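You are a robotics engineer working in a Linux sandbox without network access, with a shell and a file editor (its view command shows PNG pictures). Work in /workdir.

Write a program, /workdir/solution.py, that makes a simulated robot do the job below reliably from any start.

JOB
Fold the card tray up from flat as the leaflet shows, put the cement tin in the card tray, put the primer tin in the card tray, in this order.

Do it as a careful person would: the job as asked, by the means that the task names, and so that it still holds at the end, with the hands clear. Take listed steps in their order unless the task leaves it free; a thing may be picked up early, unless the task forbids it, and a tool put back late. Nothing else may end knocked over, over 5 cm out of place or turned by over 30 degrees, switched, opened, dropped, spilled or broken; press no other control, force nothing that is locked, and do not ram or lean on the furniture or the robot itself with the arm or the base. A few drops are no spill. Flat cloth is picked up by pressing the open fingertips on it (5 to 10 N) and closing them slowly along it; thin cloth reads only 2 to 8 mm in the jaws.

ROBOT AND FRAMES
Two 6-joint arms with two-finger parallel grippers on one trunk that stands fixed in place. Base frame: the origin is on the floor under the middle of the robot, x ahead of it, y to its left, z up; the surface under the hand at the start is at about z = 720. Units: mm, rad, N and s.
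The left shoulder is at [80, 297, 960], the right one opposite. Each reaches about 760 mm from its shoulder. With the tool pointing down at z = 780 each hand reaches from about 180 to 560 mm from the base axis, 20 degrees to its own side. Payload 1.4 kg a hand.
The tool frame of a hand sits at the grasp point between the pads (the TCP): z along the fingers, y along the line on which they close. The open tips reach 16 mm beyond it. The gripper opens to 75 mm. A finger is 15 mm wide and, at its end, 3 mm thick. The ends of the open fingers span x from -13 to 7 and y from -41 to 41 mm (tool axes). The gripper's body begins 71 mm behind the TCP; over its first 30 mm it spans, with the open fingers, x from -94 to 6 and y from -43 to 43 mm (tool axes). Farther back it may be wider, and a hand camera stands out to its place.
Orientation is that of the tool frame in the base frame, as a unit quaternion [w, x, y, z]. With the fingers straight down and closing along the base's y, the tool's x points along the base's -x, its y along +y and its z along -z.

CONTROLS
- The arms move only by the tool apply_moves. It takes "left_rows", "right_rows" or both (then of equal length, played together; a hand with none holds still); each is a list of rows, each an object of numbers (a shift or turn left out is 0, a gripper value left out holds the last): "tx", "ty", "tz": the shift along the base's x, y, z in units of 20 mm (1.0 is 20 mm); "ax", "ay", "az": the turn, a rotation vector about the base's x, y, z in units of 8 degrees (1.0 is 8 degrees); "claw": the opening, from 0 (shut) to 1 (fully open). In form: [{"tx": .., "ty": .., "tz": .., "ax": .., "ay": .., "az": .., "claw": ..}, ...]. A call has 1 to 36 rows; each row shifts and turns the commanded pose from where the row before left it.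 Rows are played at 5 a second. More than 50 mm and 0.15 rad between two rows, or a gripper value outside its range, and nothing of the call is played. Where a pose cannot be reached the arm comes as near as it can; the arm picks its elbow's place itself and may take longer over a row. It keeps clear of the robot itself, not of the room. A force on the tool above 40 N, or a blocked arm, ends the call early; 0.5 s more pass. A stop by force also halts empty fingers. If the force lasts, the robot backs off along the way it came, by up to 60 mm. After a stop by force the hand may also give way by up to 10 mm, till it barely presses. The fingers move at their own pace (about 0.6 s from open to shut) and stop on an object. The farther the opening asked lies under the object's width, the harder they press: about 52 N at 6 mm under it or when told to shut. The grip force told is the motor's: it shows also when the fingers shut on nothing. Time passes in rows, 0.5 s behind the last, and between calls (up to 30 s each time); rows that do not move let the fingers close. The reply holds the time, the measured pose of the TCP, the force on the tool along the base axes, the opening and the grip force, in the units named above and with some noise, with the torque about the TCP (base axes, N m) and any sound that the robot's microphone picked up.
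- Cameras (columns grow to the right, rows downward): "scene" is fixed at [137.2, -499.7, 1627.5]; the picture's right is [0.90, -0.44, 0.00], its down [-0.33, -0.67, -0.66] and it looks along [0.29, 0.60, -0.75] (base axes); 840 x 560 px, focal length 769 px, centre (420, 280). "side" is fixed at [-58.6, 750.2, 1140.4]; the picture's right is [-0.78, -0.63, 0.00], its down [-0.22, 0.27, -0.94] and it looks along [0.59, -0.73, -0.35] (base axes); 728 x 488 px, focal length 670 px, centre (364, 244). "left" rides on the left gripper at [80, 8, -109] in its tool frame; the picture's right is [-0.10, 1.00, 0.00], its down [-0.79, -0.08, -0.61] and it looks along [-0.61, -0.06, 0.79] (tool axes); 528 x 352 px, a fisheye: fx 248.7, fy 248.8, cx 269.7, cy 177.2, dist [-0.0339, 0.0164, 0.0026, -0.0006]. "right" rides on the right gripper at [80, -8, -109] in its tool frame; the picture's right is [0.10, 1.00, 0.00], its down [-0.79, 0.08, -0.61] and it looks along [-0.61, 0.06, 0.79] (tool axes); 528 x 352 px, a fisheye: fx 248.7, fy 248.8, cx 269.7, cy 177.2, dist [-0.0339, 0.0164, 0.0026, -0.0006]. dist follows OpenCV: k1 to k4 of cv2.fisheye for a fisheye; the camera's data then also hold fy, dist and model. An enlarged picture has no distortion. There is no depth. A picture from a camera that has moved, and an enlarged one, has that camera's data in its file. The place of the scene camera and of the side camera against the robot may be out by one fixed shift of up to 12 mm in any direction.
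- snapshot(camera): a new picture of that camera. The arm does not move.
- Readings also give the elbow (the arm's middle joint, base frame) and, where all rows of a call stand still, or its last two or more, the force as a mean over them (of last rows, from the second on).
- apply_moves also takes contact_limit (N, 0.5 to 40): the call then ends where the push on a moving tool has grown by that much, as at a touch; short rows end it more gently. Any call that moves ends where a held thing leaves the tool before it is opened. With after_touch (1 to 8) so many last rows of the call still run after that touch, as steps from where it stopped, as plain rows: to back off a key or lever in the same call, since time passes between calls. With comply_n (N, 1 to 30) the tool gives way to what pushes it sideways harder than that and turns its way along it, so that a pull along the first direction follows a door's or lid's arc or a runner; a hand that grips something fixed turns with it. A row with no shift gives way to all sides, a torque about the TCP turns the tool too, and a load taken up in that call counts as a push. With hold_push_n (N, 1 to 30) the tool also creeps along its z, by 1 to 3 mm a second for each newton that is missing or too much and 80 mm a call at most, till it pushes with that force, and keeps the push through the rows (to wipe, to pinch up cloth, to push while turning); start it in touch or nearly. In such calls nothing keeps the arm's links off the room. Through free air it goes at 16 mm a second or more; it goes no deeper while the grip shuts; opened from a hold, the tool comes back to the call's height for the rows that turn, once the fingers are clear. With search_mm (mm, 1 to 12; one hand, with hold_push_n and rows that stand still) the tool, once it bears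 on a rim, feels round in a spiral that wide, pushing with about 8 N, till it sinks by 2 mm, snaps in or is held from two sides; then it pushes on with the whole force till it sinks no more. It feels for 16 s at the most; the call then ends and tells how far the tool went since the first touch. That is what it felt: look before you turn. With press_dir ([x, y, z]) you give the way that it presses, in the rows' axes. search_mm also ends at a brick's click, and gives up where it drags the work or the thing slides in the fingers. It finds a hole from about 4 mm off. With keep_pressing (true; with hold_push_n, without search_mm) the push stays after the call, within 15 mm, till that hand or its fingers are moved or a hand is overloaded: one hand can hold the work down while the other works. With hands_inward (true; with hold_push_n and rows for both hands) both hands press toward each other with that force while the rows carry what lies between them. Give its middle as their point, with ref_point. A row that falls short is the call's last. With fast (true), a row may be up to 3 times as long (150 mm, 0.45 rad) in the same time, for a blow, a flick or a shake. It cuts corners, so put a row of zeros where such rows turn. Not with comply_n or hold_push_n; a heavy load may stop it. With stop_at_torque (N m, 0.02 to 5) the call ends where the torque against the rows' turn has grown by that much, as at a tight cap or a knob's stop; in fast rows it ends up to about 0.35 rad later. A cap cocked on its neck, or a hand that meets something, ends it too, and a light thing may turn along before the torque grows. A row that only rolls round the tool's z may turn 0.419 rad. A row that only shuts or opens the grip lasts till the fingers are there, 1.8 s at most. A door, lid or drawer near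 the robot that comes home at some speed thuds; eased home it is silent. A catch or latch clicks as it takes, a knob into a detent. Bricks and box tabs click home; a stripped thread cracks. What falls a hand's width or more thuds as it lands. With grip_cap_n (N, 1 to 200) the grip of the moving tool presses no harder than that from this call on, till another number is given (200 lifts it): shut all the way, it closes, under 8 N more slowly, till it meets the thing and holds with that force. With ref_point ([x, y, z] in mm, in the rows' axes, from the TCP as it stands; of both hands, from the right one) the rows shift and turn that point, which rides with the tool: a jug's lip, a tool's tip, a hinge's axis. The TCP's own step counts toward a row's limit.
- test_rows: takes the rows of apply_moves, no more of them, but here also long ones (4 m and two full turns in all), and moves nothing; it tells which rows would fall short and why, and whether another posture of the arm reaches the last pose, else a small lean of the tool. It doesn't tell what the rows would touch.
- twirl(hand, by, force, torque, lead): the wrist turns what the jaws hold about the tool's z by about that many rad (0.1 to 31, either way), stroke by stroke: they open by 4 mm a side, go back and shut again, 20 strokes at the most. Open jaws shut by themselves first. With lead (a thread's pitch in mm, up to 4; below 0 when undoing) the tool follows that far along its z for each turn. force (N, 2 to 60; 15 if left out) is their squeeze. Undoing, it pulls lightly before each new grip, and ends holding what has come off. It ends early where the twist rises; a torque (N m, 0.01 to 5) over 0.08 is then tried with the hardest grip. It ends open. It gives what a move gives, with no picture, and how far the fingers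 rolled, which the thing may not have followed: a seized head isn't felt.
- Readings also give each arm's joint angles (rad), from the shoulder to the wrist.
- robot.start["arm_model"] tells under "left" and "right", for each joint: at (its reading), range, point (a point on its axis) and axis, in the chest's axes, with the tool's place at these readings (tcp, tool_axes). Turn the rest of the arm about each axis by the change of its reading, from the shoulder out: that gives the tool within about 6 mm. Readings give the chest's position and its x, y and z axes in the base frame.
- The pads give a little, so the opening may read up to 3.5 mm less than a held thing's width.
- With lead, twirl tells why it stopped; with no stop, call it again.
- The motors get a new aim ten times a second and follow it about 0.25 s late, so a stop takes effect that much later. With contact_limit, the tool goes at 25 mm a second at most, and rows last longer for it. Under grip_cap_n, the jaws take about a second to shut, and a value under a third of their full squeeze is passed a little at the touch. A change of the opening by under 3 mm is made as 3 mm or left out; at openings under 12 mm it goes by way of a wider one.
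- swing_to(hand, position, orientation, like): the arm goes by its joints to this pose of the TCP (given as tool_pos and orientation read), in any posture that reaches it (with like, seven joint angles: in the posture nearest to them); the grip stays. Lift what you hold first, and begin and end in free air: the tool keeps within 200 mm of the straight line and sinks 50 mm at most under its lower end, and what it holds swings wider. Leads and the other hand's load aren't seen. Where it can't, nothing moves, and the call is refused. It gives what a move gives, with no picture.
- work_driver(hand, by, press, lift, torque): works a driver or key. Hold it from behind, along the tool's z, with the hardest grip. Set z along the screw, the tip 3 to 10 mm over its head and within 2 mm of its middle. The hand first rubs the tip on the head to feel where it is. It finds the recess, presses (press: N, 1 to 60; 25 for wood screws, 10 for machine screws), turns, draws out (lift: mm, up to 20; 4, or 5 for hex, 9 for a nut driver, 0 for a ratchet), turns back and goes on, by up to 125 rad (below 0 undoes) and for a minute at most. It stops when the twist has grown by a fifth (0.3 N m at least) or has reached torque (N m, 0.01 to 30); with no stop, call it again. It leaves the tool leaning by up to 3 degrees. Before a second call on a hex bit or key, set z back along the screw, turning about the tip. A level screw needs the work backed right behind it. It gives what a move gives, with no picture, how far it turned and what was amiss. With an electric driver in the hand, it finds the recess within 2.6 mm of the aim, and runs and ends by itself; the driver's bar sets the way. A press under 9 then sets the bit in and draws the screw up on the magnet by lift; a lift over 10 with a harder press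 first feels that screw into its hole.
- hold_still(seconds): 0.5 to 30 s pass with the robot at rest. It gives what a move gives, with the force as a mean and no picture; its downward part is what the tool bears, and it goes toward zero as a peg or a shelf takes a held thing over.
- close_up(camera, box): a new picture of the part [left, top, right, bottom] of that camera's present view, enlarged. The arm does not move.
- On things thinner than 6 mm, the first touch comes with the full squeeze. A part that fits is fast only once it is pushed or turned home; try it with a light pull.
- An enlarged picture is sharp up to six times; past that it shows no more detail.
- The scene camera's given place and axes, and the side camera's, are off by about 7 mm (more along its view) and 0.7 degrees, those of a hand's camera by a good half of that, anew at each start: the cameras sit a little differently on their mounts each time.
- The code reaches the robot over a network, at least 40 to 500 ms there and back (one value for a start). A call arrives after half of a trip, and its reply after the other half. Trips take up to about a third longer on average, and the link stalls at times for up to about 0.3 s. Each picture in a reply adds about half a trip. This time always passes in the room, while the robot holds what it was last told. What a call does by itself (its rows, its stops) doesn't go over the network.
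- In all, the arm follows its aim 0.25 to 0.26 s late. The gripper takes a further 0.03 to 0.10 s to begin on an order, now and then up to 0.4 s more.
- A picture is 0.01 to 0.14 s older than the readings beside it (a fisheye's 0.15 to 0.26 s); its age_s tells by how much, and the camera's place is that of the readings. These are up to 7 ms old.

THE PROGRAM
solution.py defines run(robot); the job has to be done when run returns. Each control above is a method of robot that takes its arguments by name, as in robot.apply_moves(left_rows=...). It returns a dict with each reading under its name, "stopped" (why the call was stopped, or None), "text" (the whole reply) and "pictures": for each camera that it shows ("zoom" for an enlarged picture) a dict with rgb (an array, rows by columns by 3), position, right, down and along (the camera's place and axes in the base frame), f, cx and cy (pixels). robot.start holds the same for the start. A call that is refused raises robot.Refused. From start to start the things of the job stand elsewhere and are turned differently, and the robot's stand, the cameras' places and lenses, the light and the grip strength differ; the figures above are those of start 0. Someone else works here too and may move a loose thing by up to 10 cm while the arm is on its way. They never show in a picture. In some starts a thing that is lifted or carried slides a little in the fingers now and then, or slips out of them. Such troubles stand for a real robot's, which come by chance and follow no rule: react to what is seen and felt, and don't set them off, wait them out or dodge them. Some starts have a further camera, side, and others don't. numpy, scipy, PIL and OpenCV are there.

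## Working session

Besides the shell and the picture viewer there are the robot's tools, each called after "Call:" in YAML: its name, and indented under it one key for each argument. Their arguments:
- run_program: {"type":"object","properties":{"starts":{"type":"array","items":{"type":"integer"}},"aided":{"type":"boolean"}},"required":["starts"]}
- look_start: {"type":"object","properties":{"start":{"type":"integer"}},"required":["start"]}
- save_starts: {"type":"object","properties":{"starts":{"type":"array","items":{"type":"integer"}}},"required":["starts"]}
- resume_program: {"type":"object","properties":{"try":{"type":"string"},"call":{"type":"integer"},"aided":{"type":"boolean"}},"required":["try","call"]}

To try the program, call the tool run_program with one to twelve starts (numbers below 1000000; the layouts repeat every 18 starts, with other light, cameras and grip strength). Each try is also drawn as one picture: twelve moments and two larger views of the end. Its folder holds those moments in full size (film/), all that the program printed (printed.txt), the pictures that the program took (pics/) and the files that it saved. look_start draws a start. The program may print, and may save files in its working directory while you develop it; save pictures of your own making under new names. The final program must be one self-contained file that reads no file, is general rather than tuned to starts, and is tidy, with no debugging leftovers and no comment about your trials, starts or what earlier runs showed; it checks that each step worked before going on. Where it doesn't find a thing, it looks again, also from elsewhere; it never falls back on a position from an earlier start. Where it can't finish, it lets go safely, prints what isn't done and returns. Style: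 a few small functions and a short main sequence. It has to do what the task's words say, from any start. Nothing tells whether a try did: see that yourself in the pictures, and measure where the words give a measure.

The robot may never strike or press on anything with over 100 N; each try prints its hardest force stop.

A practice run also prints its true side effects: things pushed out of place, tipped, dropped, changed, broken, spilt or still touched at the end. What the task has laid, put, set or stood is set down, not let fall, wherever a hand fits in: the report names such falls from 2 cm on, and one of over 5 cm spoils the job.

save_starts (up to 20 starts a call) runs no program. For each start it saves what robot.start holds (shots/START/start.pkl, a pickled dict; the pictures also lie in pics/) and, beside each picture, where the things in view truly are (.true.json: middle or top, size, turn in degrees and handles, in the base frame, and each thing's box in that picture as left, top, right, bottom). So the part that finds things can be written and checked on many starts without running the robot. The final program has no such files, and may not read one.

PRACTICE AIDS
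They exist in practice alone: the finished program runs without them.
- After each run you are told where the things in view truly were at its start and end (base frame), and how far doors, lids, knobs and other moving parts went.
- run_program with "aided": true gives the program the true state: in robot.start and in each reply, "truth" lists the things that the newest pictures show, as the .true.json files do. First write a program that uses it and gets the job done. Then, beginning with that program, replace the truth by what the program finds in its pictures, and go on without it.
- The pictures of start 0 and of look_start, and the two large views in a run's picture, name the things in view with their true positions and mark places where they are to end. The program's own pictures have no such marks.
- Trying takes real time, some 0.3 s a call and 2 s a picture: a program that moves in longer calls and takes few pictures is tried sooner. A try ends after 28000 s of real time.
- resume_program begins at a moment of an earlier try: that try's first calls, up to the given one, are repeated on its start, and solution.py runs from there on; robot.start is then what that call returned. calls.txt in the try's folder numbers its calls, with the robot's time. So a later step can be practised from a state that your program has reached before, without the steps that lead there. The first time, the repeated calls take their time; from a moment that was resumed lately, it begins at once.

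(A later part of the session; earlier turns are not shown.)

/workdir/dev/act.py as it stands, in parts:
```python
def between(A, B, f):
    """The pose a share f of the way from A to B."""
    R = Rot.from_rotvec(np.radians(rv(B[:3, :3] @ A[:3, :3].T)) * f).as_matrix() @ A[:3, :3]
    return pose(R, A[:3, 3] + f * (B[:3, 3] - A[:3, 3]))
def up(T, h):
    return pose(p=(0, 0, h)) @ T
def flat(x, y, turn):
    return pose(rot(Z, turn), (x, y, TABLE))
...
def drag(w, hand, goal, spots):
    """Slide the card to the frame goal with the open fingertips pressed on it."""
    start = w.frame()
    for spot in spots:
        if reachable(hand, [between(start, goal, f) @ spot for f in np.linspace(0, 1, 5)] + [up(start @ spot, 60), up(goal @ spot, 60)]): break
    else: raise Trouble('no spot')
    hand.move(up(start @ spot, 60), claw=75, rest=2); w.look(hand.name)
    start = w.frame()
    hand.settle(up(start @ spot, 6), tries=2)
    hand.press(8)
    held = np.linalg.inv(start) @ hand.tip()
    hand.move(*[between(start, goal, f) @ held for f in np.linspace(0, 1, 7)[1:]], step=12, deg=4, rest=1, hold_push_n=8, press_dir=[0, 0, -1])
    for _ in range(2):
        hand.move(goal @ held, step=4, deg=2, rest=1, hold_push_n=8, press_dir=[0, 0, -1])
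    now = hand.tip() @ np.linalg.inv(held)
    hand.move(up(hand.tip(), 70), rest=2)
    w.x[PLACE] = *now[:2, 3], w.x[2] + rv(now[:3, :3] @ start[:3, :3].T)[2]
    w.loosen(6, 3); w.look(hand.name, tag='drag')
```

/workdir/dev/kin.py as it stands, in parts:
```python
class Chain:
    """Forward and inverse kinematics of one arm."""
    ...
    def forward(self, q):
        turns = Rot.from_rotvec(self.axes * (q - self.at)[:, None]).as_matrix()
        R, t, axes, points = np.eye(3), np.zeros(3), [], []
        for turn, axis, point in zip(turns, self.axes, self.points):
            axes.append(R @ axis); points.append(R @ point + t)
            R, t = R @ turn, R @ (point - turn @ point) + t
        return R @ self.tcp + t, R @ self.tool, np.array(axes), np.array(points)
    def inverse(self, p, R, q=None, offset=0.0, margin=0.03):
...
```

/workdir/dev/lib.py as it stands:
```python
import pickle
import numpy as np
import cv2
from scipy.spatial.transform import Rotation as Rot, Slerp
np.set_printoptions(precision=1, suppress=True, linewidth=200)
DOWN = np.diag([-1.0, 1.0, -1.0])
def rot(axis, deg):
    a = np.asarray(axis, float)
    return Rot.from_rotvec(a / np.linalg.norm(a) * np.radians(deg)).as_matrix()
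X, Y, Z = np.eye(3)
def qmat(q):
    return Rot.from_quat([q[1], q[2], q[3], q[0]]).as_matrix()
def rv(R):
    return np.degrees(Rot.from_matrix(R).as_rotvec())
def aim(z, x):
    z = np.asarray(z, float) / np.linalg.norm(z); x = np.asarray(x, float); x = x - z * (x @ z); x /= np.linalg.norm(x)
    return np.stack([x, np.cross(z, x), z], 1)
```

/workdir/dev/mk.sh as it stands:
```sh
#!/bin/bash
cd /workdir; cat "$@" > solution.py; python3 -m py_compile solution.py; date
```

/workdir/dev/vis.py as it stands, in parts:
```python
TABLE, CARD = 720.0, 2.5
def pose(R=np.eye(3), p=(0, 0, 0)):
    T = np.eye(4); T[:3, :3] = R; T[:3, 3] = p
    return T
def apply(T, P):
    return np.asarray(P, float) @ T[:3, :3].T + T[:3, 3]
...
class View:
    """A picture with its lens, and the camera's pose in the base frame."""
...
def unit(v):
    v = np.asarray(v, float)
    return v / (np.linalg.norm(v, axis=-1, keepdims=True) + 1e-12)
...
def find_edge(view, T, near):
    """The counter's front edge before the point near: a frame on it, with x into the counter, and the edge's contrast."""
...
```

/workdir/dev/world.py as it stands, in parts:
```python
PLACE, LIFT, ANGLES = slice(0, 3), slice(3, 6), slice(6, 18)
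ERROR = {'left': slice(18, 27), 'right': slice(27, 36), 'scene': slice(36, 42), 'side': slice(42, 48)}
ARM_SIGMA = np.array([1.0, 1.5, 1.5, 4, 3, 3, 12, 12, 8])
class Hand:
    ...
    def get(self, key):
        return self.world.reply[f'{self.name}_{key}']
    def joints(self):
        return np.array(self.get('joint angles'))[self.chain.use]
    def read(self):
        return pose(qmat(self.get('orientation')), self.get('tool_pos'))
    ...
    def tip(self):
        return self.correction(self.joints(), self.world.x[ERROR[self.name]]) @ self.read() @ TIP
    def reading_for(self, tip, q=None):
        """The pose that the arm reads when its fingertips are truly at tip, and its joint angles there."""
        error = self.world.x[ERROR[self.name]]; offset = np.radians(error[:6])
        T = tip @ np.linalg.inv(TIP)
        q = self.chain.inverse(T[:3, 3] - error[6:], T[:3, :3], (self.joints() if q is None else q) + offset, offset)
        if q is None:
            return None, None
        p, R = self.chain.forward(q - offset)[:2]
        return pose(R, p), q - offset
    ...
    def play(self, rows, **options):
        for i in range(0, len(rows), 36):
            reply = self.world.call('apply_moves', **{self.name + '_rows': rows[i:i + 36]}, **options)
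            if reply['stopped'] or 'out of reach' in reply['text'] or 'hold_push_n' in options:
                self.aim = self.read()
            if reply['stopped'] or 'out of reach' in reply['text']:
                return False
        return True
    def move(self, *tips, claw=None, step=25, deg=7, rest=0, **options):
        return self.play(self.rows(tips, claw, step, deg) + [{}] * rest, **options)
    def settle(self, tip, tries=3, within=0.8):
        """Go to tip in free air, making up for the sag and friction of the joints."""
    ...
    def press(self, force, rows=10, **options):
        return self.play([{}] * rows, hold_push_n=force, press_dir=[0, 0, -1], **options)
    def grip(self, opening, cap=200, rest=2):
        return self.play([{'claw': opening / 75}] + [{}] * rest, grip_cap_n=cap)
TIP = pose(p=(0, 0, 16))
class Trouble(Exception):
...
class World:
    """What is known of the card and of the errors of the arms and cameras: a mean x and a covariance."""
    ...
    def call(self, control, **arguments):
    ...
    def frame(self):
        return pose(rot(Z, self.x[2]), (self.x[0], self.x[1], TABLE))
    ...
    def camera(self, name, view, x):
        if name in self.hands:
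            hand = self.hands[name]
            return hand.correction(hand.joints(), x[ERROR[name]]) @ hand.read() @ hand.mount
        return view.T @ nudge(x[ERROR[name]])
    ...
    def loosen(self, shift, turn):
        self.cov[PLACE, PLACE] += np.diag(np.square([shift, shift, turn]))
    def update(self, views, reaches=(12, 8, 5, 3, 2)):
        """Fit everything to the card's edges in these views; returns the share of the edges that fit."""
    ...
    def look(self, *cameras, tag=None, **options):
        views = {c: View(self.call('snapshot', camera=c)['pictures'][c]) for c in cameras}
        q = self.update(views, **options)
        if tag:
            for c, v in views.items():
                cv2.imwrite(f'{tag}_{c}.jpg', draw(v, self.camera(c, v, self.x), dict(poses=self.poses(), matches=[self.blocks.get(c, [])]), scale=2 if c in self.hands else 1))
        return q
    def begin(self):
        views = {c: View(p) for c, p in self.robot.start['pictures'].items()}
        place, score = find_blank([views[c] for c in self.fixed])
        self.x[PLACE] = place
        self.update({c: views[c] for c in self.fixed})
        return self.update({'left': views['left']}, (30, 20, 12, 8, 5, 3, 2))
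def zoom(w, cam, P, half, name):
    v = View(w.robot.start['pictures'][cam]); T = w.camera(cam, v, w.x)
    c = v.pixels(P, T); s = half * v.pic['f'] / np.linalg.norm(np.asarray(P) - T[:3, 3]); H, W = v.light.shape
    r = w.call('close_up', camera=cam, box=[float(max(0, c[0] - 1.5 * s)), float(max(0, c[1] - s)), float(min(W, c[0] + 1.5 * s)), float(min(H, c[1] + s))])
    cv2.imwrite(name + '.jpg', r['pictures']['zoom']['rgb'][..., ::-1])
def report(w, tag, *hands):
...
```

Call:
run_program:
  starts: [17]
  aided: true

```text
start 17: the program crashed; ended at 24 s after 13 calls; force stops 0; side effects: none; picture: runs/013_start17/film.png
truly, at the start (base frame, mm): card tray middle [421.0, 262.0, 721.0], turned -91.0 degrees; cement tin middle [475.0, -132.0, 764.0], turned 69.0 degrees; card tray inside top [425.0, 262.0, 723.0], turned -91.0 degrees; primer tin middle [382.0, -96.0, 764.0], turned 69.0 degrees; blue t-shirt middle [463.0, -406.0, 765.0], its own corners (two of the hem, then the upper outer ends) [[563.0, -450.0, 722.0], [530.0, -431.0, 721.0], [560.0, -366.0, 750.0], [560.0, -381.0, 724.0]], the middle of its top edge [405.0, -384.0, 798.0], 12% lying open; card tray front wall middle [345.0, 263.0, 721.0], turned to -0.0 degrees (shut 90.0, open 0.0); card tray right front ear middle [345.0, 136.0, 721.0], turned to 0.0 degrees (shut 90.0, open 0.0); card tray right outer wall middle [419.0, 129.0, 721.0], turned to 0.0 degrees (shut 90.0, open 0.0); card tray right wall top middle [418.0, 102.0, 721.0], turned to -0.0 degrees (shut 90.0, open 0.0); card tray left front ear middle [349.0, 390.0, 721.0], turned to 0.0 degrees (shut 90.0, open 0.0); card tray right inner wall middle [418.0, 75.0, 721.0], turned to -0.0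 degrees (shut 90.0, open 0.0); card tray back wall middle [497.0, 260.0, 721.0], turned to -0.0 degrees (shut 90.0, open 0.0); card tray right back ear middle [493.0, 133.0, 721.0], turned to 0.0 degrees (shut 90.0, open 0.0); card tray left outer wall middle [423.0, 394.0, 721.0], turned to 0.0 degrees (shut 90.0, open 0.0); card tray left wall top middle [424.0, 421.0, 721.0], turned to -0.0 degrees (shut 90.0, open 0.0); card tray left back ear middle [497.0, 387.0, 721.0], turned to 0.0 degrees (shut 90.0, open 0.0)
truly, at the end (base frame, mm): card tray middle [292.0, 265.0, 721.0], turned -89.0 degrees; cement tin middle [475.0, -132.0, 764.0], turned 69.0 degrees; card tray inside top [296.0, 265.0, 723.0], turned -89.0 degrees; primer tin middle [382.0, -96.0, 764.0], turned 69.0 degrees; card tray front wall middle [216.0, 263.0, 722.0], turned to 0.1 degrees (shut 90.0, open 0.0); card tray back wall middle [367.0, 267.0, 722.0], turned to 0.0 degrees (shut 90.0, open 0.0); card tray left front ear middle [214.0, 390.0, 722.0], turned to 0.0 degrees (shut 90.0, open 0.0); card tray left outer wall middle [288.0, 397.0, 722.0], turned to 0.0 degrees (shut 90.0, open 0.0); card tray right front ear middle [221.0, 136.0, 722.0], turned to 0.0 degrees (shut 90.0, open 0.0); card tray right outer wall middle [295.0, 132.0, 722.0], turned to 0.0 degrees (shut 90.0, open 0.0); card tray left wall top middle [287.0, 424.0, 722.0], turned to -0.0 degrees (shut 90.0, open 0.0); card tray left back ear middle [362.0, 394.0, 722.0], turned to 0.0 degrees (shut 90.0, open 0.0); card tray right wall top middle [296.0, 105.0, 722.0], turned to -0.0 degrees (shut 90.0, open 0.0); card tray right back ear middle [369.0, 140.0, 722.0], turned to 0.0 degrees (shut 90.0, open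 0.0); blue t-shirt middle [463.0, -406.0, 765.0], its own corners (two of the hem, then the upper outer ends) [[563.0, -450.0, 722.0], [530.0, -431.0, 721.0], [560.0, -366.0, 750.0], [560.0, -381.0, 724.0]], the middle of its top edge [405.0, -384.0, 798.0], 12% lying open; card tray left inner wall middle [287.0, 451.0, 722.0], turned to -0.0 degrees (shut 90.0, open 0.0)
truly, parts that move: card tray front wall turns from 90 (shut) to 0 (open) degrees: -0 at the start, -0 to 0.1 on the way, 0.1 at the end; card tray right front ear turns from 90 (shut) to 0 (open) degrees: 0 at the start, 0 to 0 on the way, 0 at the end; card tray right outer wall turns from 90 (shut) to 0 (open) degrees: 0 at the start, 0 to 0 on the way, 0 at the end; card tray right wall top turns from 90 (shut) to 0 (open) degrees: -0 at the start, -0 to -0 on the way, -0 at the end; card tray left front ear turns from 90 (shut) to 0 (open) degrees: 0 at the start, 0 to 0 on the way, 0 at the end; card tray right inner wall turns from 90 (shut) to 0 (open) degrees: -0 at the start, -0 to -0 on the way, -0 at the end; card tray back wall turns from 90 (shut) to 0 (open) degrees: -0 at the start, -0 to -0 on the way, 0 at the end; card tray right back ear turns from 90 (shut) to 0 (open) degrees: 0 at the start, 0 to 0 on the way, 0 at the end
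edge [253.4 267.6 720. ] 0.5146484 [428.4 266.8  89. ]
[270.4 269.9  89.1]
a [292.0, 265.0, 721.0] -89.0 t0  | l [ 3.1  8.3 62.1] z[  0.  10. -56.] F[ 0.  0. -0.] o74.9
Traceback (most recent call last):
  File "solution.py", line 500, in run
    L.move(straddle(30, 65, h=40), claw=65, rest=2); w.look('left', tag='b')
    ~~~~~~^^^^^^^^^^^^^^^^^^^^^^^^^^^^^^^^^^^^^^^^^
  File "solution.py", line 325, in move
    return self.play(self.rows(tips, claw, step, deg) + [{}] * rest, **options)
                     ~~~~~~~~~^^^^^^^^^^^^^^^^^^^^^^^
  File "solution.py", line 308, in rows
    raise Trouble(f'the {self.name} hand cannot reach {tip[:3, 3].round()}')
<run_path>.Trouble: the left hand cannot reach [196. 271. 746.]
```

```bash
cd /workdir; cat runs/013*/log.txt
```

```text
1 l 5 [-43.7  33.2 -13.1   0.1   2.1   2. ] [] {} -> [288.5 259.9 899.3] [ -0.   0. -57.] F [ 2. -1.  1.] o 74.9 0.0 
3 l 10 [ 136.8    8.1 -121.    -0.3    0.1   -0.7] [75] {} -> [426.  266.9 780.6] [ -0.   0. -57.] F [-2.  0.  1.] o 74.9 0.2 
5 l 7 [  2.8   0.4 -55.9   0.2  -0.4  -0.2] [] {} -> [431.6 266.4 729.1] [  0.  -0. -57.] F [ 0. -0. -0.] o 74.9 0.1 
6 l 2 [-3.6  0.  -3.   0.3  0.2  0. ] [] {} -> [426.6 265.9 724.7] [ -0.   0. -57.] F [-4.  0.  1.] o 74.9 0.1 
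7 l 10 [0 0 0 0 0 0] [] {'hold_p': 8} -> [426.  266.6 721.5] [ -1.   0. -57.] F [-2.  0.  8.] o 74.9 0.1 
8 l 13 [-114.1    3.     1.2    0.1   -0.     1. ] [] {'hold_p': 8} -> [398.1 266.1 720.6] [ 16.  -0. -55.] F [ 5. -0. 10.] o 74.9 0.1 
9 l 22 [-81.9   3.4   4.1   0.4  16.7   0.3] [] {'hold_p': 8} -> [272.3 270.5 721.5] [ -8.  -0. -57.] F [6. 1. 8.] o 74.9 0.0 
10 l 11 [36.8 -0.3 -0.9  0.1 -7.2 -0.4] [] {'hold_p': 8} -> [270.2 271.1 721.3] [ -9.   0. -57.] F [ 4. -0.  7.] o 74.9 0.1 
11 l 5 [ 0.7 -0.1 70.4 -0.  -0.  -0. ] [] {} -> [262.3 273.1 782.4] [-10.   0. -56.] F [ 0.  0. -0.] o 74.9 0.0 
```

```bash
cd /workdir; cat > dev/e10.py <<'EOF'
def run(robot):
    w = World(robot); w.begin(); L = w.hands['left']
    T = pose(DOWN, (330, 560, TABLE))
    L.move(up(T, 150), claw=0, rest=1); L.move(up(T, 20), rest=2); L.settle(up(T, 6))
    L.press(25)
    T0 = L.read(); q0 = L.joints()
    def tau():
        p, R, axes, points = L.chain.forward(L.joints())
        F, M = np.array(L.get('wrist_force')), np.array(L.get('wrist_torque'))
        return np.array([a @ (M + np.cross((p - c) / 1000, F)) for a, c in zip(axes, points)])
    t0 = tau(); np.set_printoptions(precision=2)
    f = open('stiff.txt', 'w')
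    print(t0, L.get('wrist_force'), L.get('wrist_torque'), file=f)
    d = np.zeros(3)
    for step in [(-5, 0)] * 2 + [(-10, 0)] * 3 + [(20, 0)] * 2 + [(10, 0)] * 4 + [(-20, 0)] * 2 + [(0, 10)] * 4 + [(0, -20)] * 2:
        d[:2] += step
        L.play([dict(tx=step[0] / 40, ty=step[1] / 40)] * 2 + [{}] * 3)
        qc = L.chain.inverse(T0[:3, 3] + d, T0[:3, :3], q0)
        print(d[:2], 'tip', (L.read() @ TIP)[:3, 3] - (T0 @ TIP)[:3, 3], 'F', L.get('wrist_force'), 'dq', np.degrees(L.joints() - qc), 'tau', tau() - t0, file=f)
    L.move(up(L.tip(), 60))
EOF
dev/mk.sh dev/lib.py dev/kin.py dev/vis.py dev/world.py dev/act.py dev/e10.py
```

```text
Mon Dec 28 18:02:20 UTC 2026
```

Call:
run_program:
  starts: [17]
  aided: true

```text
start 17: the program ran to its end; ended at 43 s after 25 calls; force stops 0; side effects: none; picture: runs/014_start17/film.png
truly, at the start (base frame, mm): card tray middle [421.0, 262.0, 721.0], turned -91.0 degrees; cement tin middle [475.0, -132.0, 764.0], turned 69.0 degrees; card tray inside top [425.0, 262.0, 723.0], turned -91.0 degrees; primer tin middle [382.0, -96.0, 764.0], turned 69.0 degrees; blue t-shirt middle [463.0, -406.0, 765.0], its own corners (two of the hem, then the upper outer ends) [[563.0, -450.0, 722.0], [530.0, -431.0, 721.0], [560.0, -366.0, 750.0], [560.0, -381.0, 724.0]], the middle of its top edge [405.0, -384.0, 798.0], 12% lying open; card tray front wall middle [345.0, 263.0, 721.0], turned to -0.0 degrees (shut 90.0, open 0.0); card tray right front ear middle [345.0, 136.0, 721.0], turned to 0.0 degrees (shut 90.0, open 0.0); card tray right outer wall middle [419.0, 129.0, 721.0], turned to 0.0 degrees (shut 90.0, open 0.0); card tray right wall top middle [418.0, 102.0, 721.0], turned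 to -0.0 degrees (shut 90.0, open 0.0); card tray left front ear middle [349.0, 390.0, 721.0], turned to 0.0 degrees (shut 90.0, open 0.0); card tray right inner wall middle [418.0, 75.0, 721.0], turned to -0.0 degrees (shut 90.0, open 0.0); card tray back wall middle [497.0, 260.0, 721.0], turned to -0.0 degrees (shut 90.0, open 0.0); card tray right back ear middle [493.0, 133.0, 721.0], turned to 0.0 degrees (shut 90.0, open 0.0); card tray left outer wall middle [423.0, 394.0, 721.0], turned to 0.0 degrees (shut 90.0, open 0.0); card tray left wall top middle [424.0, 421.0, 721.0], turned to -0.0 degrees (shut 90.0, open 0.0); card tray left back ear middle [497.0, 387.0, 721.0], turned to 0.0 degrees (shut 90.0, open 0.0)
truly, at the end (base frame, mm): card tray middle [421.0, 262.0, 721.0], turned -91.0 degrees; cement tin middle [475.0, -132.0, 764.0], turned 69.0 degrees; card tray inside top [425.0, 262.0, 723.0], turned -91.0 degrees; primer tin middle [382.0, -96.0, 764.0], turned 69.0 degrees; card tray left inner wall middle [424.0, 448.0, 721.0], turned to -0.0 degrees (shut 90.0, open 0.0); card tray left front ear middle [349.0, 390.0, 721.0], turned to 0.0 degrees (shut 90.0, open 0.0); card tray left wall top middle [424.0, 421.0, 721.0], turned to -0.0 degrees (shut 90.0, open 0.0); card tray left outer wall middle [423.0, 394.0, 721.0], turned to 0.0 degrees (shut 90.0, open 0.0); blue t-shirt middle [463.0, -406.0, 765.0], its own corners (two of the hem, then the upper outer ends) [[563.0, -450.0, 722.0], [530.0, -431.0, 721.0], [560.0, -366.0, 750.0], [560.0, -381.0, 724.0]], the middle of its top edge [405.0, -384.0, 798.0], 12% lying open; card tray left back ear middle [497.0, 387.0, 721.0], turned to 0.0 degrees (shut 90.0, open 0.0); card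 tray front wall middle [345.0, 263.0, 721.0], turned to -0.0 degrees (shut 90.0, open 0.0); card tray back wall middle [497.0, 260.0, 721.0], turned to -0.0 degrees (shut 90.0, open 0.0); tin board middle [429.0, -114.0, 724.0], turned 69.0 degrees; card tray right front ear middle [345.0, 136.0, 721.0], turned to 0.0 degrees (shut 90.0, open 0.0); low wooden stool middle [613.0, 850.0, 790.0], turned -93.0 degrees; card tray right outer wall middle [419.0, 129.0, 721.0], turned to 0.0 degrees (shut 90.0, open 0.0)
truly, parts that move: card tray front wall turns from 90 (shut) to 0 (open) degrees: -0 at the start, -0 to -0 on the way, -0 at the end; card tray right front ear turns from 90 (shut) to 0 (open) degrees: 0 at the start, 0 to 0 on the way, 0 at the end; card tray right outer wall turns from 90 (shut) to 0 (open) degrees: 0 at the start, 0 to 0 on the way, 0 at the end; card tray right wall top turns from 90 (shut) to 0 (open) degrees: -0 at the start, -0 to -0 on the way, -0 at the end; card tray left front ear turns from 90 (shut) to 0 (open) degrees: 0 at the start, 0 to 0 on the way, 0 at the end; card tray right inner wall turns from 90 (shut) to 0 (open) degrees: -0 at the start, -0 to -0 on the way, -0 at the end; card tray back wall turns from 90 (shut) to 0 (open) degrees: -0 at the start, -0 to -0 on the way, -0 at the end; card tray right back ear turns from 90 (shut) to 0 (open) degrees: 0 at the start, 0 to 0 on the way, 0 at the end
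```

```bash
cd /workdir; cat runs/014*/stiff.txt
```

```text
[-0.1  -6.62 -1.31  2.11  0.51  0.12] [-4.1, -3.3, 22.3] [0.06, -0.24, -0.04]
[-5.  0.] tip [-0.44  0.47  0.1 ] F [0.9, -1.4, 22.0] dq [ 0.38  0.33 -0.9   0.26  0.06  0.37] tau [ 0.71 -0.93 -1.91 -1.13 -0.32 -0.06]
[-10.   0.] tip [-0.88  0.7  -0.01] F [1.4, -2.0, 21.7] dq [ 0.73  0.39 -0.98 -0.41 -0.02  0.82] tau [ 0.96 -0.87 -1.94 -1.27 -0.4  -0.01]
[-20.   0.] tip [-1.2   0.97  0.18] F [3.4, -4.1, 23.7] dq [ 1.26  0.42 -1.52 -1.15 -0.82  1.24] tau [ 2.01 -1.4  -2.22 -1.18 -0.71  0.09]
[-30.   0.] tip [-2.15  1.41 -0.02] F [3.4, -3.5, 24.0] dq [ 1.55  0.29 -1.75 -2.33 -2.13  1.53] tau [ 1.78 -1.55 -2.48 -1.39 -0.71  0.13]
[-40.   0.] tip [-2.84  1.49  0.01] F [4.6, -5.1, 24.7] dq [ 1.77  0.13 -1.78 -3.55 -3.73  1.74] tau [ 2.53 -1.75 -2.61 -1.5  -1.15  0.17]
[-20.   0.] tip [-1.68  1.32  0.08] F [1.1, -3.9, 23.1] dq [ 0.58 -0.21 -0.66 -1.95 -2.31  0.5 ] tau [ 1.41 -0.86 -1.52 -0.89 -0.67  0.06]
[0. 0.] tip [-0.23 -0.03  0.3 ] F [-1.9, -3.1, 21.6] dq [-0.06  0.03 -0.17  0.28  0.03  0.04] tau [ 0.48 -0.14 -0.61 -0.42 -0.21  0.01]
[10.  0.] tip [ 1.06 -0.81  0.94] F [-2.3, -1.8, 21.2] dq [-0.36  0.18  0.    1.49  0.93 -0.32] tau [ 0.06 -0.07 -0.62 -0.36 -0.02 -0.08]
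[20.  0.] tip [ 1.91 -1.01  1.18] F [-2.9, -1.6, 19.2] dq [-0.56  0.17  0.51  2.36  2.01 -0.46] tau [-0.15  0.63 -0.2  -0.33  0.07 -0.08]
[30.  0.] tip [ 2.31 -1.16  1.46] F [-5.1, -1.0, 18.6] dq [-0.79  0.34  0.74  3.69  3.26 -0.46] tau [-0.87  1.19  0.52  0.13  0.38 -0.09]
[40.  0.] tip [ 2.74 -1.31  1.95] F [-5.4, -0.7, 16.8] dq [-1.05  0.55  1.1   4.83  4.39 -0.55] tau [-1.04  1.86  0.89  0.18  0.49 -0.08]
[20.  0.] tip [0.73 0.22 1.23] F [0.1, -1.3, 18.8] dq [ 0.12  0.69 -0.18  3.11  4.07  0.34] tau [ 0.45  0.35 -0.96 -0.75  0.01 -0.04]
[0. 0.] tip [-0.19  0.52  0.72] F [1.0, -1.9, 20.9] dq [ 0.51  0.48 -0.85  0.97  1.4   0.61] tau [ 0.87 -0.46 -1.56 -1.01 -0.25 -0.04]
[ 0. 10.] tip [-0.65  1.04  0.62] F [-0.7, -5.5, 20.9] dq [ 0.8  -0.07  0.27  1.09 -0.15  0.83] tau [ 1.38  0.18 -0.26 -0.26 -0.64  0.15]
[ 0. 20.] tip [-0.94  2.07  0.96] F [-1.4, -5.8, 20.3] dq [ 1.05 -0.09  0.35  2.37 -1.81  0.97] tau [ 1.32  0.55  0.17  0.01 -0.72  0.15]
[ 0. 30.] tip [-1.16  2.45  1.41] F [0.4, -6.4, 19.9] dq [ 1.38 -0.23  0.82  3.3  -3.18  1.3 ] tau [ 1.94  0.54 -0.03 -0.07 -1.12  0.17]
[ 0. 40.] tip [-1.34  2.91  1.68] F [0.3, -6.3, 20.2] dq [ 1.8   0.04  0.6   4.82 -4.44  1.77] tau [ 1.91  0.45  0.    0.11 -1.11  0.19]
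[ 0. 20.] tip [-0.96  1.78  1.18] F [0.2, -3.2, 21.0] dq [ 0.36  0.19 -0.34  3.17 -3.24  0.8 ] tau [ 1.   -0.25 -0.96 -0.5  -0.76  0.08]
[0. 0.] tip [ 0.14 -0.1   0.41] F [-0.2, -1.0, 20.3] dq [-0.06  0.31 -0.57  0.68 -0.2   0.21] tau [ 0.31 -0.2  -1.37 -1.   -0.21 -0.04]
```

```bash
cd /workdir
cat > dev/t_reach2.py <<'EOF'
for f in ('lib','kin','vis'): exec(open(f'dev/{f}.py').read())
st=pickle.load(open('shots/17/start.pkl','rb'))
ch={h:Chain(st,h) for h in ('left','right')}
print(np.degrees(ch['left'].limits).T, np.degrees(ch['left'].at), ch['left'].points, ch['left'].tcp)
for h in ch:
  for edge in (245,295):
    for lean in (0,20,-20):
      for side in (1,-1):
        row=[]
        for y in range(50,551,50):
            best=-1
            for th in range(0,60,5):
                t=np.radians(th)
                R=aim((np.sin(t),0,-np.cos(t)),side*Y); R=R@rot(Y,lean)
                n=np.array([-np.cos(t),0,-np.sin(t)])
                p=np.array([edge+13,y,722.5])+n*30-R[:,2]*16
                if ch[h].inverse(p,R,margin=0.1) is not None: best=th
            row.append(best)
        print(h,edge,'lean',lean,'side',side,row)
EOF
python3 dev/t_reach2.py
```

```text
[[-148.  -88.    2.  -88.    2. -118.]
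 [ 173.  118.  175.   88.  178.  118.]] [ 14.3  11.8 102.5  66.   90.   14.3] [[  59.9  299.9  919.1]
 [  79.3  294.9  960. ]
 [ 131.7  281.6 1218.4]
 [ 372.   220.5 1172.2]
 [ 409.8  210.9 1098. ]
 [ 371.4  220.7 1062.9]] [326.6 220.8 932.2]
left 245 lean 0 side 1 [55, 55, 55, 55, 15, 10, 5, 10, -1, -1, -1]
left 245 lean 0 side -1 [-1, -1, -1, 10, 5, 10, 15, 55, 55, 55, 55]
left 245 lean 20 side 1 [55, 55, 55, 55, 55, 55, 15, 10, 10, -1, -1]
left 245 lean 20 side -1 [-1, -1, 5, 10, 15, 55, 55, 55, 55, 55, 55]
left 245 lean -20 side 1 [55, 50, 20, 10, 5, 5, -1, -1, -1, -1, -1]
left 245 lean -20 side -1 [-1, -1, -1, -1, -1, 5, 5, 10, 20, 50, 55]
left 295 lean 0 side 1 [55, 55, 55, 55, 30, 20, 20, 20, -1, -1, -1]
left 295 lean 0 side -1 [-1, -1, -1, 20, 20, 20, 30, 55, 55, 55, 55]
left 295 lean 20 side 1 [55, 55, 55, 55, 55, 55, 30, 25, 25, -1, -1]
left 295 lean 20 side -1 [-1, -1, 25, 25, 30, 55, 55, 55, 55, 55, 55]
left 295 lean -20 side 1 [55, 50, 40, 20, 15, 20, 10, -1, -1, -1, -1]
left 295 lean -20 side -1 [-1, -1, -1, -1, 10, 20, 15, 20, 40, 50, 55]
right 245 lean 0 side 1 [-1, -1, -1, -1, -1, -1, -1, -1, -1, -1, -1]
right 245 lean 0 side -1 [55, 55, 55, -1, -1, -1, -1, -1, -1, -1, -1]
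right 245 lean 20 side 1 [-1, -1, -1, -1, -1, -1, -1, -1, -1, -1, -1]
right 245 lean 20 side -1 [55, -1, -1, -1, -1, -1, -1, -1, -1, -1, -1]
right 245 lean -20 side 1 [-1, -1, -1, -1, -1, -1, -1, -1, -1, -1, -1]
right 245 lean -20 side -1 [55, 55, 55, 55, 55, -1, -1, -1, -1, -1, -1]
right 295 lean 0 side 1 [-1, -1, -1, -1, -1, -1, -1, -1, -1, -1, -1]
right 295 lean 0 side -1 [55, 55, 55, -1, -1, -1, -1, -1, -1, -1, -1]
right 295 lean 20 side 1 [-1, -1, -1, -1, -1, -1, -1, -1, -1, -1, -1]
right 295 lean 20 side -1 [55, -1, -1, -1, -1, -1, -1, -1, -1, -1, -1]
right 295 lean -20 side 1 [-1, -1, -1, -1, -1, -1, -1, -1, -1, -1, -1]
right 295 lean -20 side -1 [55, 55, 55, 55, 55, -1, -1, -1, -1, -1, -1]
```

```bash
cd /workdir; cat > dev/e11.py <<'EOF'
def run(robot):
    w = World(robot); L = w.hands['left']
    L.move(pose(aim(-Z, Y), (300, 180, 800)), rest=2)
    f = open('scan.txt', 'w'); shown = 0
    for y in (130, 190):
      for lean in (0, 20):
        for th in (15, 20, 25, 30, 35, 40, 45, 50):
            t = np.radians(th); R = aim((np.sin(t), 0, -np.cos(t)), Y) @ rot(Y, lean)
            n = np.array([-np.cos(t), 0, -np.sin(t)]); res = []
            for edge in range(225, 306, 10):
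                T = pose(R, np.array([edge + 13, y, 722.5]) + n * 30 - R[:, 2] * 16)
                a = L.read(); d = np.r_[(T[:3, 3] - a[:3, 3]) / 20, rv(R @ a[:3, :3].T) / 8]
                r = robot.test_rows(left_rows=[dict(zip(('tx', 'ty', 'tz', 'ax', 'ay', 'az'), d.tolist()), claw=0.8)])['text']
                if shown < 2 and (shown == 0 or 'body' in r): print(r); shown += 1
                res.append('B' if 'body' in r else 'R' if 'short' in r or 'reach' in r and 'all' not in r.lower() else '.')
                if res[-1] == '.': break
            print(y, lean, th, ''.join(res), edge, r[:80], file=f)
EOF
dev/mk.sh dev/lib.py dev/kin.py dev/vis.py dev/world.py dev/act.py dev/e11.py
```

```text
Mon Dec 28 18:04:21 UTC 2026
```

Call:
run_program:
  starts: [0]

```text
start 0: the program ran to its end; ended at 63 s after 289 calls; force stops 0; side effects: none; picture: runs/015_start0/film.png
truly, at the start (base frame, mm): card tray middle [538.0, 239.0, 721.0], turned -98.0 degrees; cement tin middle [449.0, -167.0, 764.0], turned 1.0 degrees; card tray inside top [542.0, 238.0, 723.0], turned -98.0 degrees; primer tin middle [446.0, -67.0, 764.0], turned 1.0 degrees; card tray front wall middle [463.0, 249.0, 721.0], turned to -0.0 degrees (shut 90.0, open 0.0); card tray right front ear middle [447.0, 123.0, 721.0], turned to 0.0 degrees (shut 90.0, open 0.0); blue t-shirt middle [564.0, -406.0, 765.0], its own corners (two of the hem, then the upper outer ends) [[663.0, -450.0, 722.0], [630.0, -431.0, 721.0], [660.0, -366.0, 750.0], [661.0, -381.0, 724.0]], the middle of its top edge [505.0, -384.0, 798.0], 12% lying open; card tray left front ear middle [483.0, 375.0, 721.0], turned to 0.0 degrees (shut 90.0, open 0.0); card tray right outer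 wall middle [519.0, 107.0, 721.0], turned to 0.0 degrees (shut 90.0, open 0.0); card tray right wall top middle [515.0, 80.0, 721.0], turned to -0.0 degrees (shut 90.0, open 0.0); card tray left outer wall middle [557.0, 370.0, 721.0], turned to 0.0 degrees (shut 90.0, open 0.0); card tray right inner wall middle [511.0, 54.0, 721.0], turned to -0.0 degrees (shut 90.0, open 0.0); card tray back wall middle [613.0, 228.0, 721.0], turned to -0.0 degrees (shut 90.0, open 0.0); card tray left wall top middle [561.0, 397.0, 721.0], turned to -0.0 degrees (shut 90.0, open 0.0); card tray right back ear middle [593.0, 102.0, 721.0], turned to 0.0 degrees (shut 90.0, open 0.0); card tray left inner wall middle [565.0, 423.0, 721.0], turned to -0.0 degrees (shut 90.0, open 0.0)
truly, at the end (base frame, mm): card tray middle [538.0, 239.0, 721.0], turned -98.0 degrees; cement tin middle [449.0, -167.0, 764.0], turned 1.0 degrees; card tray inside top [542.0, 238.0, 723.0], turned -98.0 degrees; primer tin middle [446.0, -67.0, 764.0], turned 1.0 degrees; card tray right front ear middle [447.0, 123.0, 721.0], turned to 0.0 degrees (shut 90.0, open 0.0); card tray front wall middle [463.0, 249.0, 721.0], turned to -0.0 degrees (shut 90.0, open 0.0); card tray right outer wall middle [519.0, 107.0, 721.0], turned to 0.0 degrees (shut 90.0, open 0.0); card tray right wall top middle [515.0, 80.0, 721.0], turned to -0.0 degrees (shut 90.0, open 0.0); blue t-shirt middle [564.0, -406.0, 765.0], its own corners (two of the hem, then the upper outer ends) [[663.0, -450.0, 722.0], [630.0, -431.0, 721.0], [660.0, -366.0, 750.0], [661.0, -381.0, 724.0]], the middle of its top edge [505.0, -384.0, 798.0], 12% lying open; card tray right inner wall middle [511.0, 54.0, 721.0], turned to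 -0.0 degrees (shut 90.0, open 0.0); card tray left front ear middle [483.0, 375.0, 721.0], turned to 0.0 degrees (shut 90.0, open 0.0); card tray right back ear middle [593.0, 102.0, 721.0], turned to 0.0 degrees (shut 90.0, open 0.0); card tray left outer wall middle [557.0, 370.0, 721.0], turned to 0.0 degrees (shut 90.0, open 0.0); card tray back wall middle [613.0, 228.0, 721.0], turned to -0.0 degrees (shut 90.0, open 0.0); card tray left wall top middle [561.0, 397.0, 721.0], turned to -0.0 degrees (shut 90.0, open 0.0); tin board middle [447.0, -117.0, 724.0], turned 1.0 degrees
truly, parts that move: card tray front wall turns from 90 (shut) to 0 (open) degrees: -0 at the start, -0 to -0 on the way, -0 at the end; card tray right front ear turns from 90 (shut) to 0 (open) degrees: 0 at the start, 0 to 0 on the way, 0 at the end; card tray left front ear turns from 90 (shut) to 0 (open) degrees: 0 at the start, 0 to 0 on the way, 0 at the end; card tray right outer wall turns from 90 (shut) to 0 (open) degrees: 0 at the start, 0 to 0 on the way, 0 at the end; card tray right wall top turns from 90 (shut) to 0 (open) degrees: -0 at the start, -0 to -0 on the way, -0 at the end; card tray left outer wall turns from 90 (shut) to 0 (open) degrees: 0 at the start, 0 to 0 on the way, 0 at the end; card tray right inner wall turns from 90 (shut) to 0 (open) degrees: -0 at the start, -0 to -0 on the way, -0 at the end; card tray back wall turns from 90 (shut) to 0 (open) degrees: -0 at the start, -0 to -0 on the way, -0 at the end
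left hand would fall short: row 1 (row 1: the arm would meet the robot's body; short by 50.0 mm and 0.087 rad; no clear posture reaches the last pose from here)
left hand would fall short: row 1 (row 1: the arm would meet the robot's body; short by 39.0 mm and 0.07 rad; no clear posture reaches the last pose from here; it does with the tool turned by [0.175, 0.192, 0.052] rad about the base axes)
```

```bash
cd /workdir; cat runs/015*/scan.txt
```

```text
130 0 15 BBBRRRRRR 305 every row is in reach
130 0 20 BBBBRRRRR 305 every row is in reach
130 0 25 BBBBBRRRR 305 every row is in reach
130 0 30 BBBBBBBRR 305 every row is in reach
130 0 35 BBBBBBBBB 305 left hand would fall short: row 1 (row 1: the arm would meet the robot's body; s
130 0 40 BBBBBBBBB 305 left hand would fall short: row 1 (row 1: the arm would meet the robot's body; s
130 0 45 BBBBBBBBB 305 left hand would fall short: row 1 (row 1: the arm would meet the robot's body; s
130 0 50 BBBBBBBBB 305 left hand would fall short: row 1 (row 1: the arm would meet the robot's body; s
130 20 15 BBRRRRRRR 305 every row is in reach
130 20 20 BBBBRRRRR 305 every row is in reach
130 20 25 BBBBBBRRR 305 every row is in reach
130 20 30 BBBBBBBRR 305 every row is in reach
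130 20 35 BBBBBBBBR 305 every row is in reach
130 20 40 BBBBBBBBB 305 left hand would fall short: row 1 (row 1: the arm would meet the robot's body; s
130 20 45 BBBBBBBBB 305 left hand would fall short: row 1 (row 1: the arm would meet the robot's body; s
130 20 50 BBBBBBBBB 305 left hand would fall short: row 1 (row 1: the arm would meet the robot's body; s
190 0 15 BBBRRRRRR 305 every row is in reach
190 0 20 BBBBRRRRR 305 every row is in reach
190 0 25 BBBBBRRRR 305 every row is in reach
190 0 30 BBBBBBBRR 305 every row is in reach
190 0 35 BBBBBBBBB 305 left hand would fall short: row 1 (row 1: the arm would meet the robot's body; s
190 0 40 BBBBBBBBB 305 left hand would fall short: row 1 (row 1: the arm would meet the robot's body; s
190 0 45 BBBBBBBBB 305 left hand would fall short: row 1 (row 1: the arm would meet the robot's body; s
190 0 50 BBBBBBBBB 305 left hand would fall short: row 1 (row 1: the arm would meet the robot's body; s
190 20 15 BBRRRRRRR 305 every row is in reach
190 20 20 BBBBRRRRR 305 every row is in reach
190 20 25 BBBBBRRRR 305 every row is in reach
190 20 30 BBBBBBBRR 305 every row is in reach
190 20 35 BBBBBBBBR 305 every row is in reach
190 20 40 BBBBBBBBB 305 left hand would fall short: row 1 (row 1: the arm would meet the robot's body; s
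190 20 45 BBBBBBBBB 305 left hand would fall short: row 1 (row 1: the arm would meet the robot's body; s
190 20 50 BBBBBBBBB 305 left hand would fall short: row 1 (row 1: the arm would meet the robot's body; s
```

```bash
cd /workdir
python3 - <<'EOF'
s=open('dev/world.py').read()
a=s.index("    def reading_for("); b=s.index("    def grip(")
s=s[:a]+'''    def command_for(self, tip, q=None, load=(0, 0, 0), at=(0, 0, 0)):
        """The command under which the fingertips come to tip while their point at exerts the force load."""
        error = self.world.x[ERROR[self.name]]; offset = np.radians(error[:6])
        T = tip @ np.linalg.inv(TIP)
        q = self.chain.inverse(T[:3, 3] - error[6:], T[:3, :3], (self.joints() if q is None else q) + offset, offset)
        if q is None:
            return None, None
        axes, points = self.chain.forward(q)[2:]
        give = np.cross(axes, apply(tip, at) - error[6:] - points) @ load / 1000 / STIFFNESS
        p, R = self.chain.forward(q - offset + give)[:2]
        return pose(R, p), q - offset
    def steps(self, T, step, deg):
        shift, turn = T[:3, 3] - self.aim[:3, 3], rv(T[:3, :3] @ self.aim[:3, :3].T)
        n = int(max(1, np.ceil(np.linalg.norm(shift) / step), np.ceil(np.linalg.norm(turn) / deg)))
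        self.aim = T
        return [dict(zip(('tx', 'ty', 'tz', 'ax', 'ay', 'az'), (np.r_[shift / 20, turn / 8] / n).tolist())) for _ in range(n)]
    def rows(self, tips, claw=None, step=25, deg=7, load=(0, 0, 0), at=(0, 0, 0)):
        rows, q = [], None
        for tip in tips:
            T, q = self.command_for(tip, q, load, at)
            if T is None:
                raise Trouble(f'the {self.name} hand cannot reach {tip[:3, 3].round()}')
            rows += self.steps(T, step, deg)
        if claw is not None:
            rows[0]['claw'] = claw / 75
        return rows
    def play(self, rows, **options):
        for i in range(0, len(rows), 36):
            reply = self.world.call('apply_moves', **{self.name + '_rows': rows[i:i + 36]}, **options)
            if reply['stopped'] or 'out of reach' in reply['text']:
                self.aim = self.read()
                return False
        return True
    def move(self, *tips, claw=None, step=25, deg=7, rest=0, load=(0, 0, 0), at=(0, 0, 0), **options):
        return self.play(self.rows(tips, claw, step, deg, load, at) + [{}] * rest, **options)
    def settle(self, tip, tries=2, within=1.0):
        """Go to tip in free air, making up for the sag and friction of the joints."""
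        self.move(tip, step=15, rest=1)
        for _ in range(tries):
            want, self.aim = self.aim, self.read()
            if np.linalg.norm(apply(want, TIP[:3, 3]) - apply(self.aim, TIP[:3, 3])) < within:
                self.aim = want
                break
            self.play(self.steps(want, 10, 5) + [{}])
'''+s[b:]
s=s.replace("ARM_SIGMA =","STIFFNESS = np.array([80, 80, 80, 10, 10, 10.0])\nARM_SIGMA =")
open('dev/world.py','w').write(s)
s=open('dev/act.py').read()
s=s.replace("reading_for","command_for")
a=s.index("    hand.settle(up(start @ spot, 6)")
s=s[:a]+'''    spot = up(spot, CARD)
    hand.settle(up(start @ spot, 5), tries=1)
    push = np.array([0, 0, -4.0])
    hand.move(start @ spot, load=push, step=6, rest=1)
    way = unit((goal @ spot)[:3, 3] - (start @ spot)[:3, 3])
    hand.move(*[between(start, goal, f) @ spot for f in np.linspace(0, 1, 7)[1:]], step=15, deg=5, rest=1, load=push + 2 * way)
    now = hand.tip() @ np.linalg.inv(spot)
    hand.move(now @ spot, load=push, step=10)
    hand.move(up(now @ spot, 5), up(now @ spot, 70), rest=2)
    w.x[PLACE] = *now[:2, 3], w.x[2] + rv(now[:3, :3] @ start[:3, :3].T)[2]
    print('dragged', w.x[:3], 'goal', goal[:2, 3])
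    w.loosen(10, 4); w.look(hand.name, tag='drag', reaches=(30, 20, 12, 8, 5, 3, 2))
'''
open('dev/act.py','w').write(s)
EOF
cat > dev/e9.py <<'EOF'
def run(robot):
    w = World(robot); w.begin(); L = w.hands['left']
    W = ('wall', 1)
    def see(tag):
        zoom(w, 'side', apply(w.frame(), (-70, 60, 20)), 90, tag); report(w, tag, L)
    L.move(pose(DOWN, (290, 260, 900)), rest=2)
    v = View(w.call('snapshot', camera='left')['pictures']['left']); w.update({'left': v})
    E, sc = find_edge(v, w.camera('left', v, w.x), w.x[:2]); print('edge', E[:3, 3], sc, w.x[:3])
    goal = flat(E[0, 3] + 85, 250, 90)
    for _ in range(3):
        drag(w, L, goal, [pose(aim(-Z, Y), (0, v, 0)) for v in (0, 30, 60)]); print(w.x[:3])
        if abs(w.x[0] - goal[0, 3]) < 4 and abs(w.x[2] - 90) < 2: break
    see('a')
    def straddle(theta, o, s=-18, side=1, h=0, u=-70):
        R = aim((0, -np.sin(np.radians(theta)), -np.cos(np.radians(theta))), side * X)
        n = np.array([0, np.cos(np.radians(theta)), -np.sin(np.radians(theta))])
        return w.frame() @ pose(R, np.array([u, 51.5 + s, CARD + h]) + n * o / 2)
    L.move(straddle(22, 72, h=45), claw=72, rest=2); w.look('left', tag='b')
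    L.settle(straddle(22, 72, h=5)); P = (0, 0, -10)
    L.move(straddle(22, 72), load=P, at=(0, 36, 0), step=6, rest=1); see('c')
    for o in (66, 60):
        L.move(straddle(22, o), claw=o, rest=1, grip_cap_n=15, load=P, at=(0, o / 2, 0))
    see('d')
    for th, o in ((12, 60), (2, 57), (-8, 54), (-20, 50)):
        L.move(straddle(th, o + 2), claw=o, deg=3.5, rest=1, load=P, at=(0, o / 2, 0)); see('e%d' % th)
    for o, s in ((40, -15), (25, -9), (10, -4), (0, -2)):
        L.move(straddle(-20, o + 2, s), claw=o, rest=3, load=(0, 0, -3)); see('f%d' % o)
    L.move(straddle(-10, 40, -10), claw=40, rest=2); L.move(straddle(0, 40, -20, h=70), rest=2); see('g')
EOF
dev/mk.sh dev/lib.py dev/kin.py dev/vis.py dev/world.py dev/act.py dev/e9.py
```

```text
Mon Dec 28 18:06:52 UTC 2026
```

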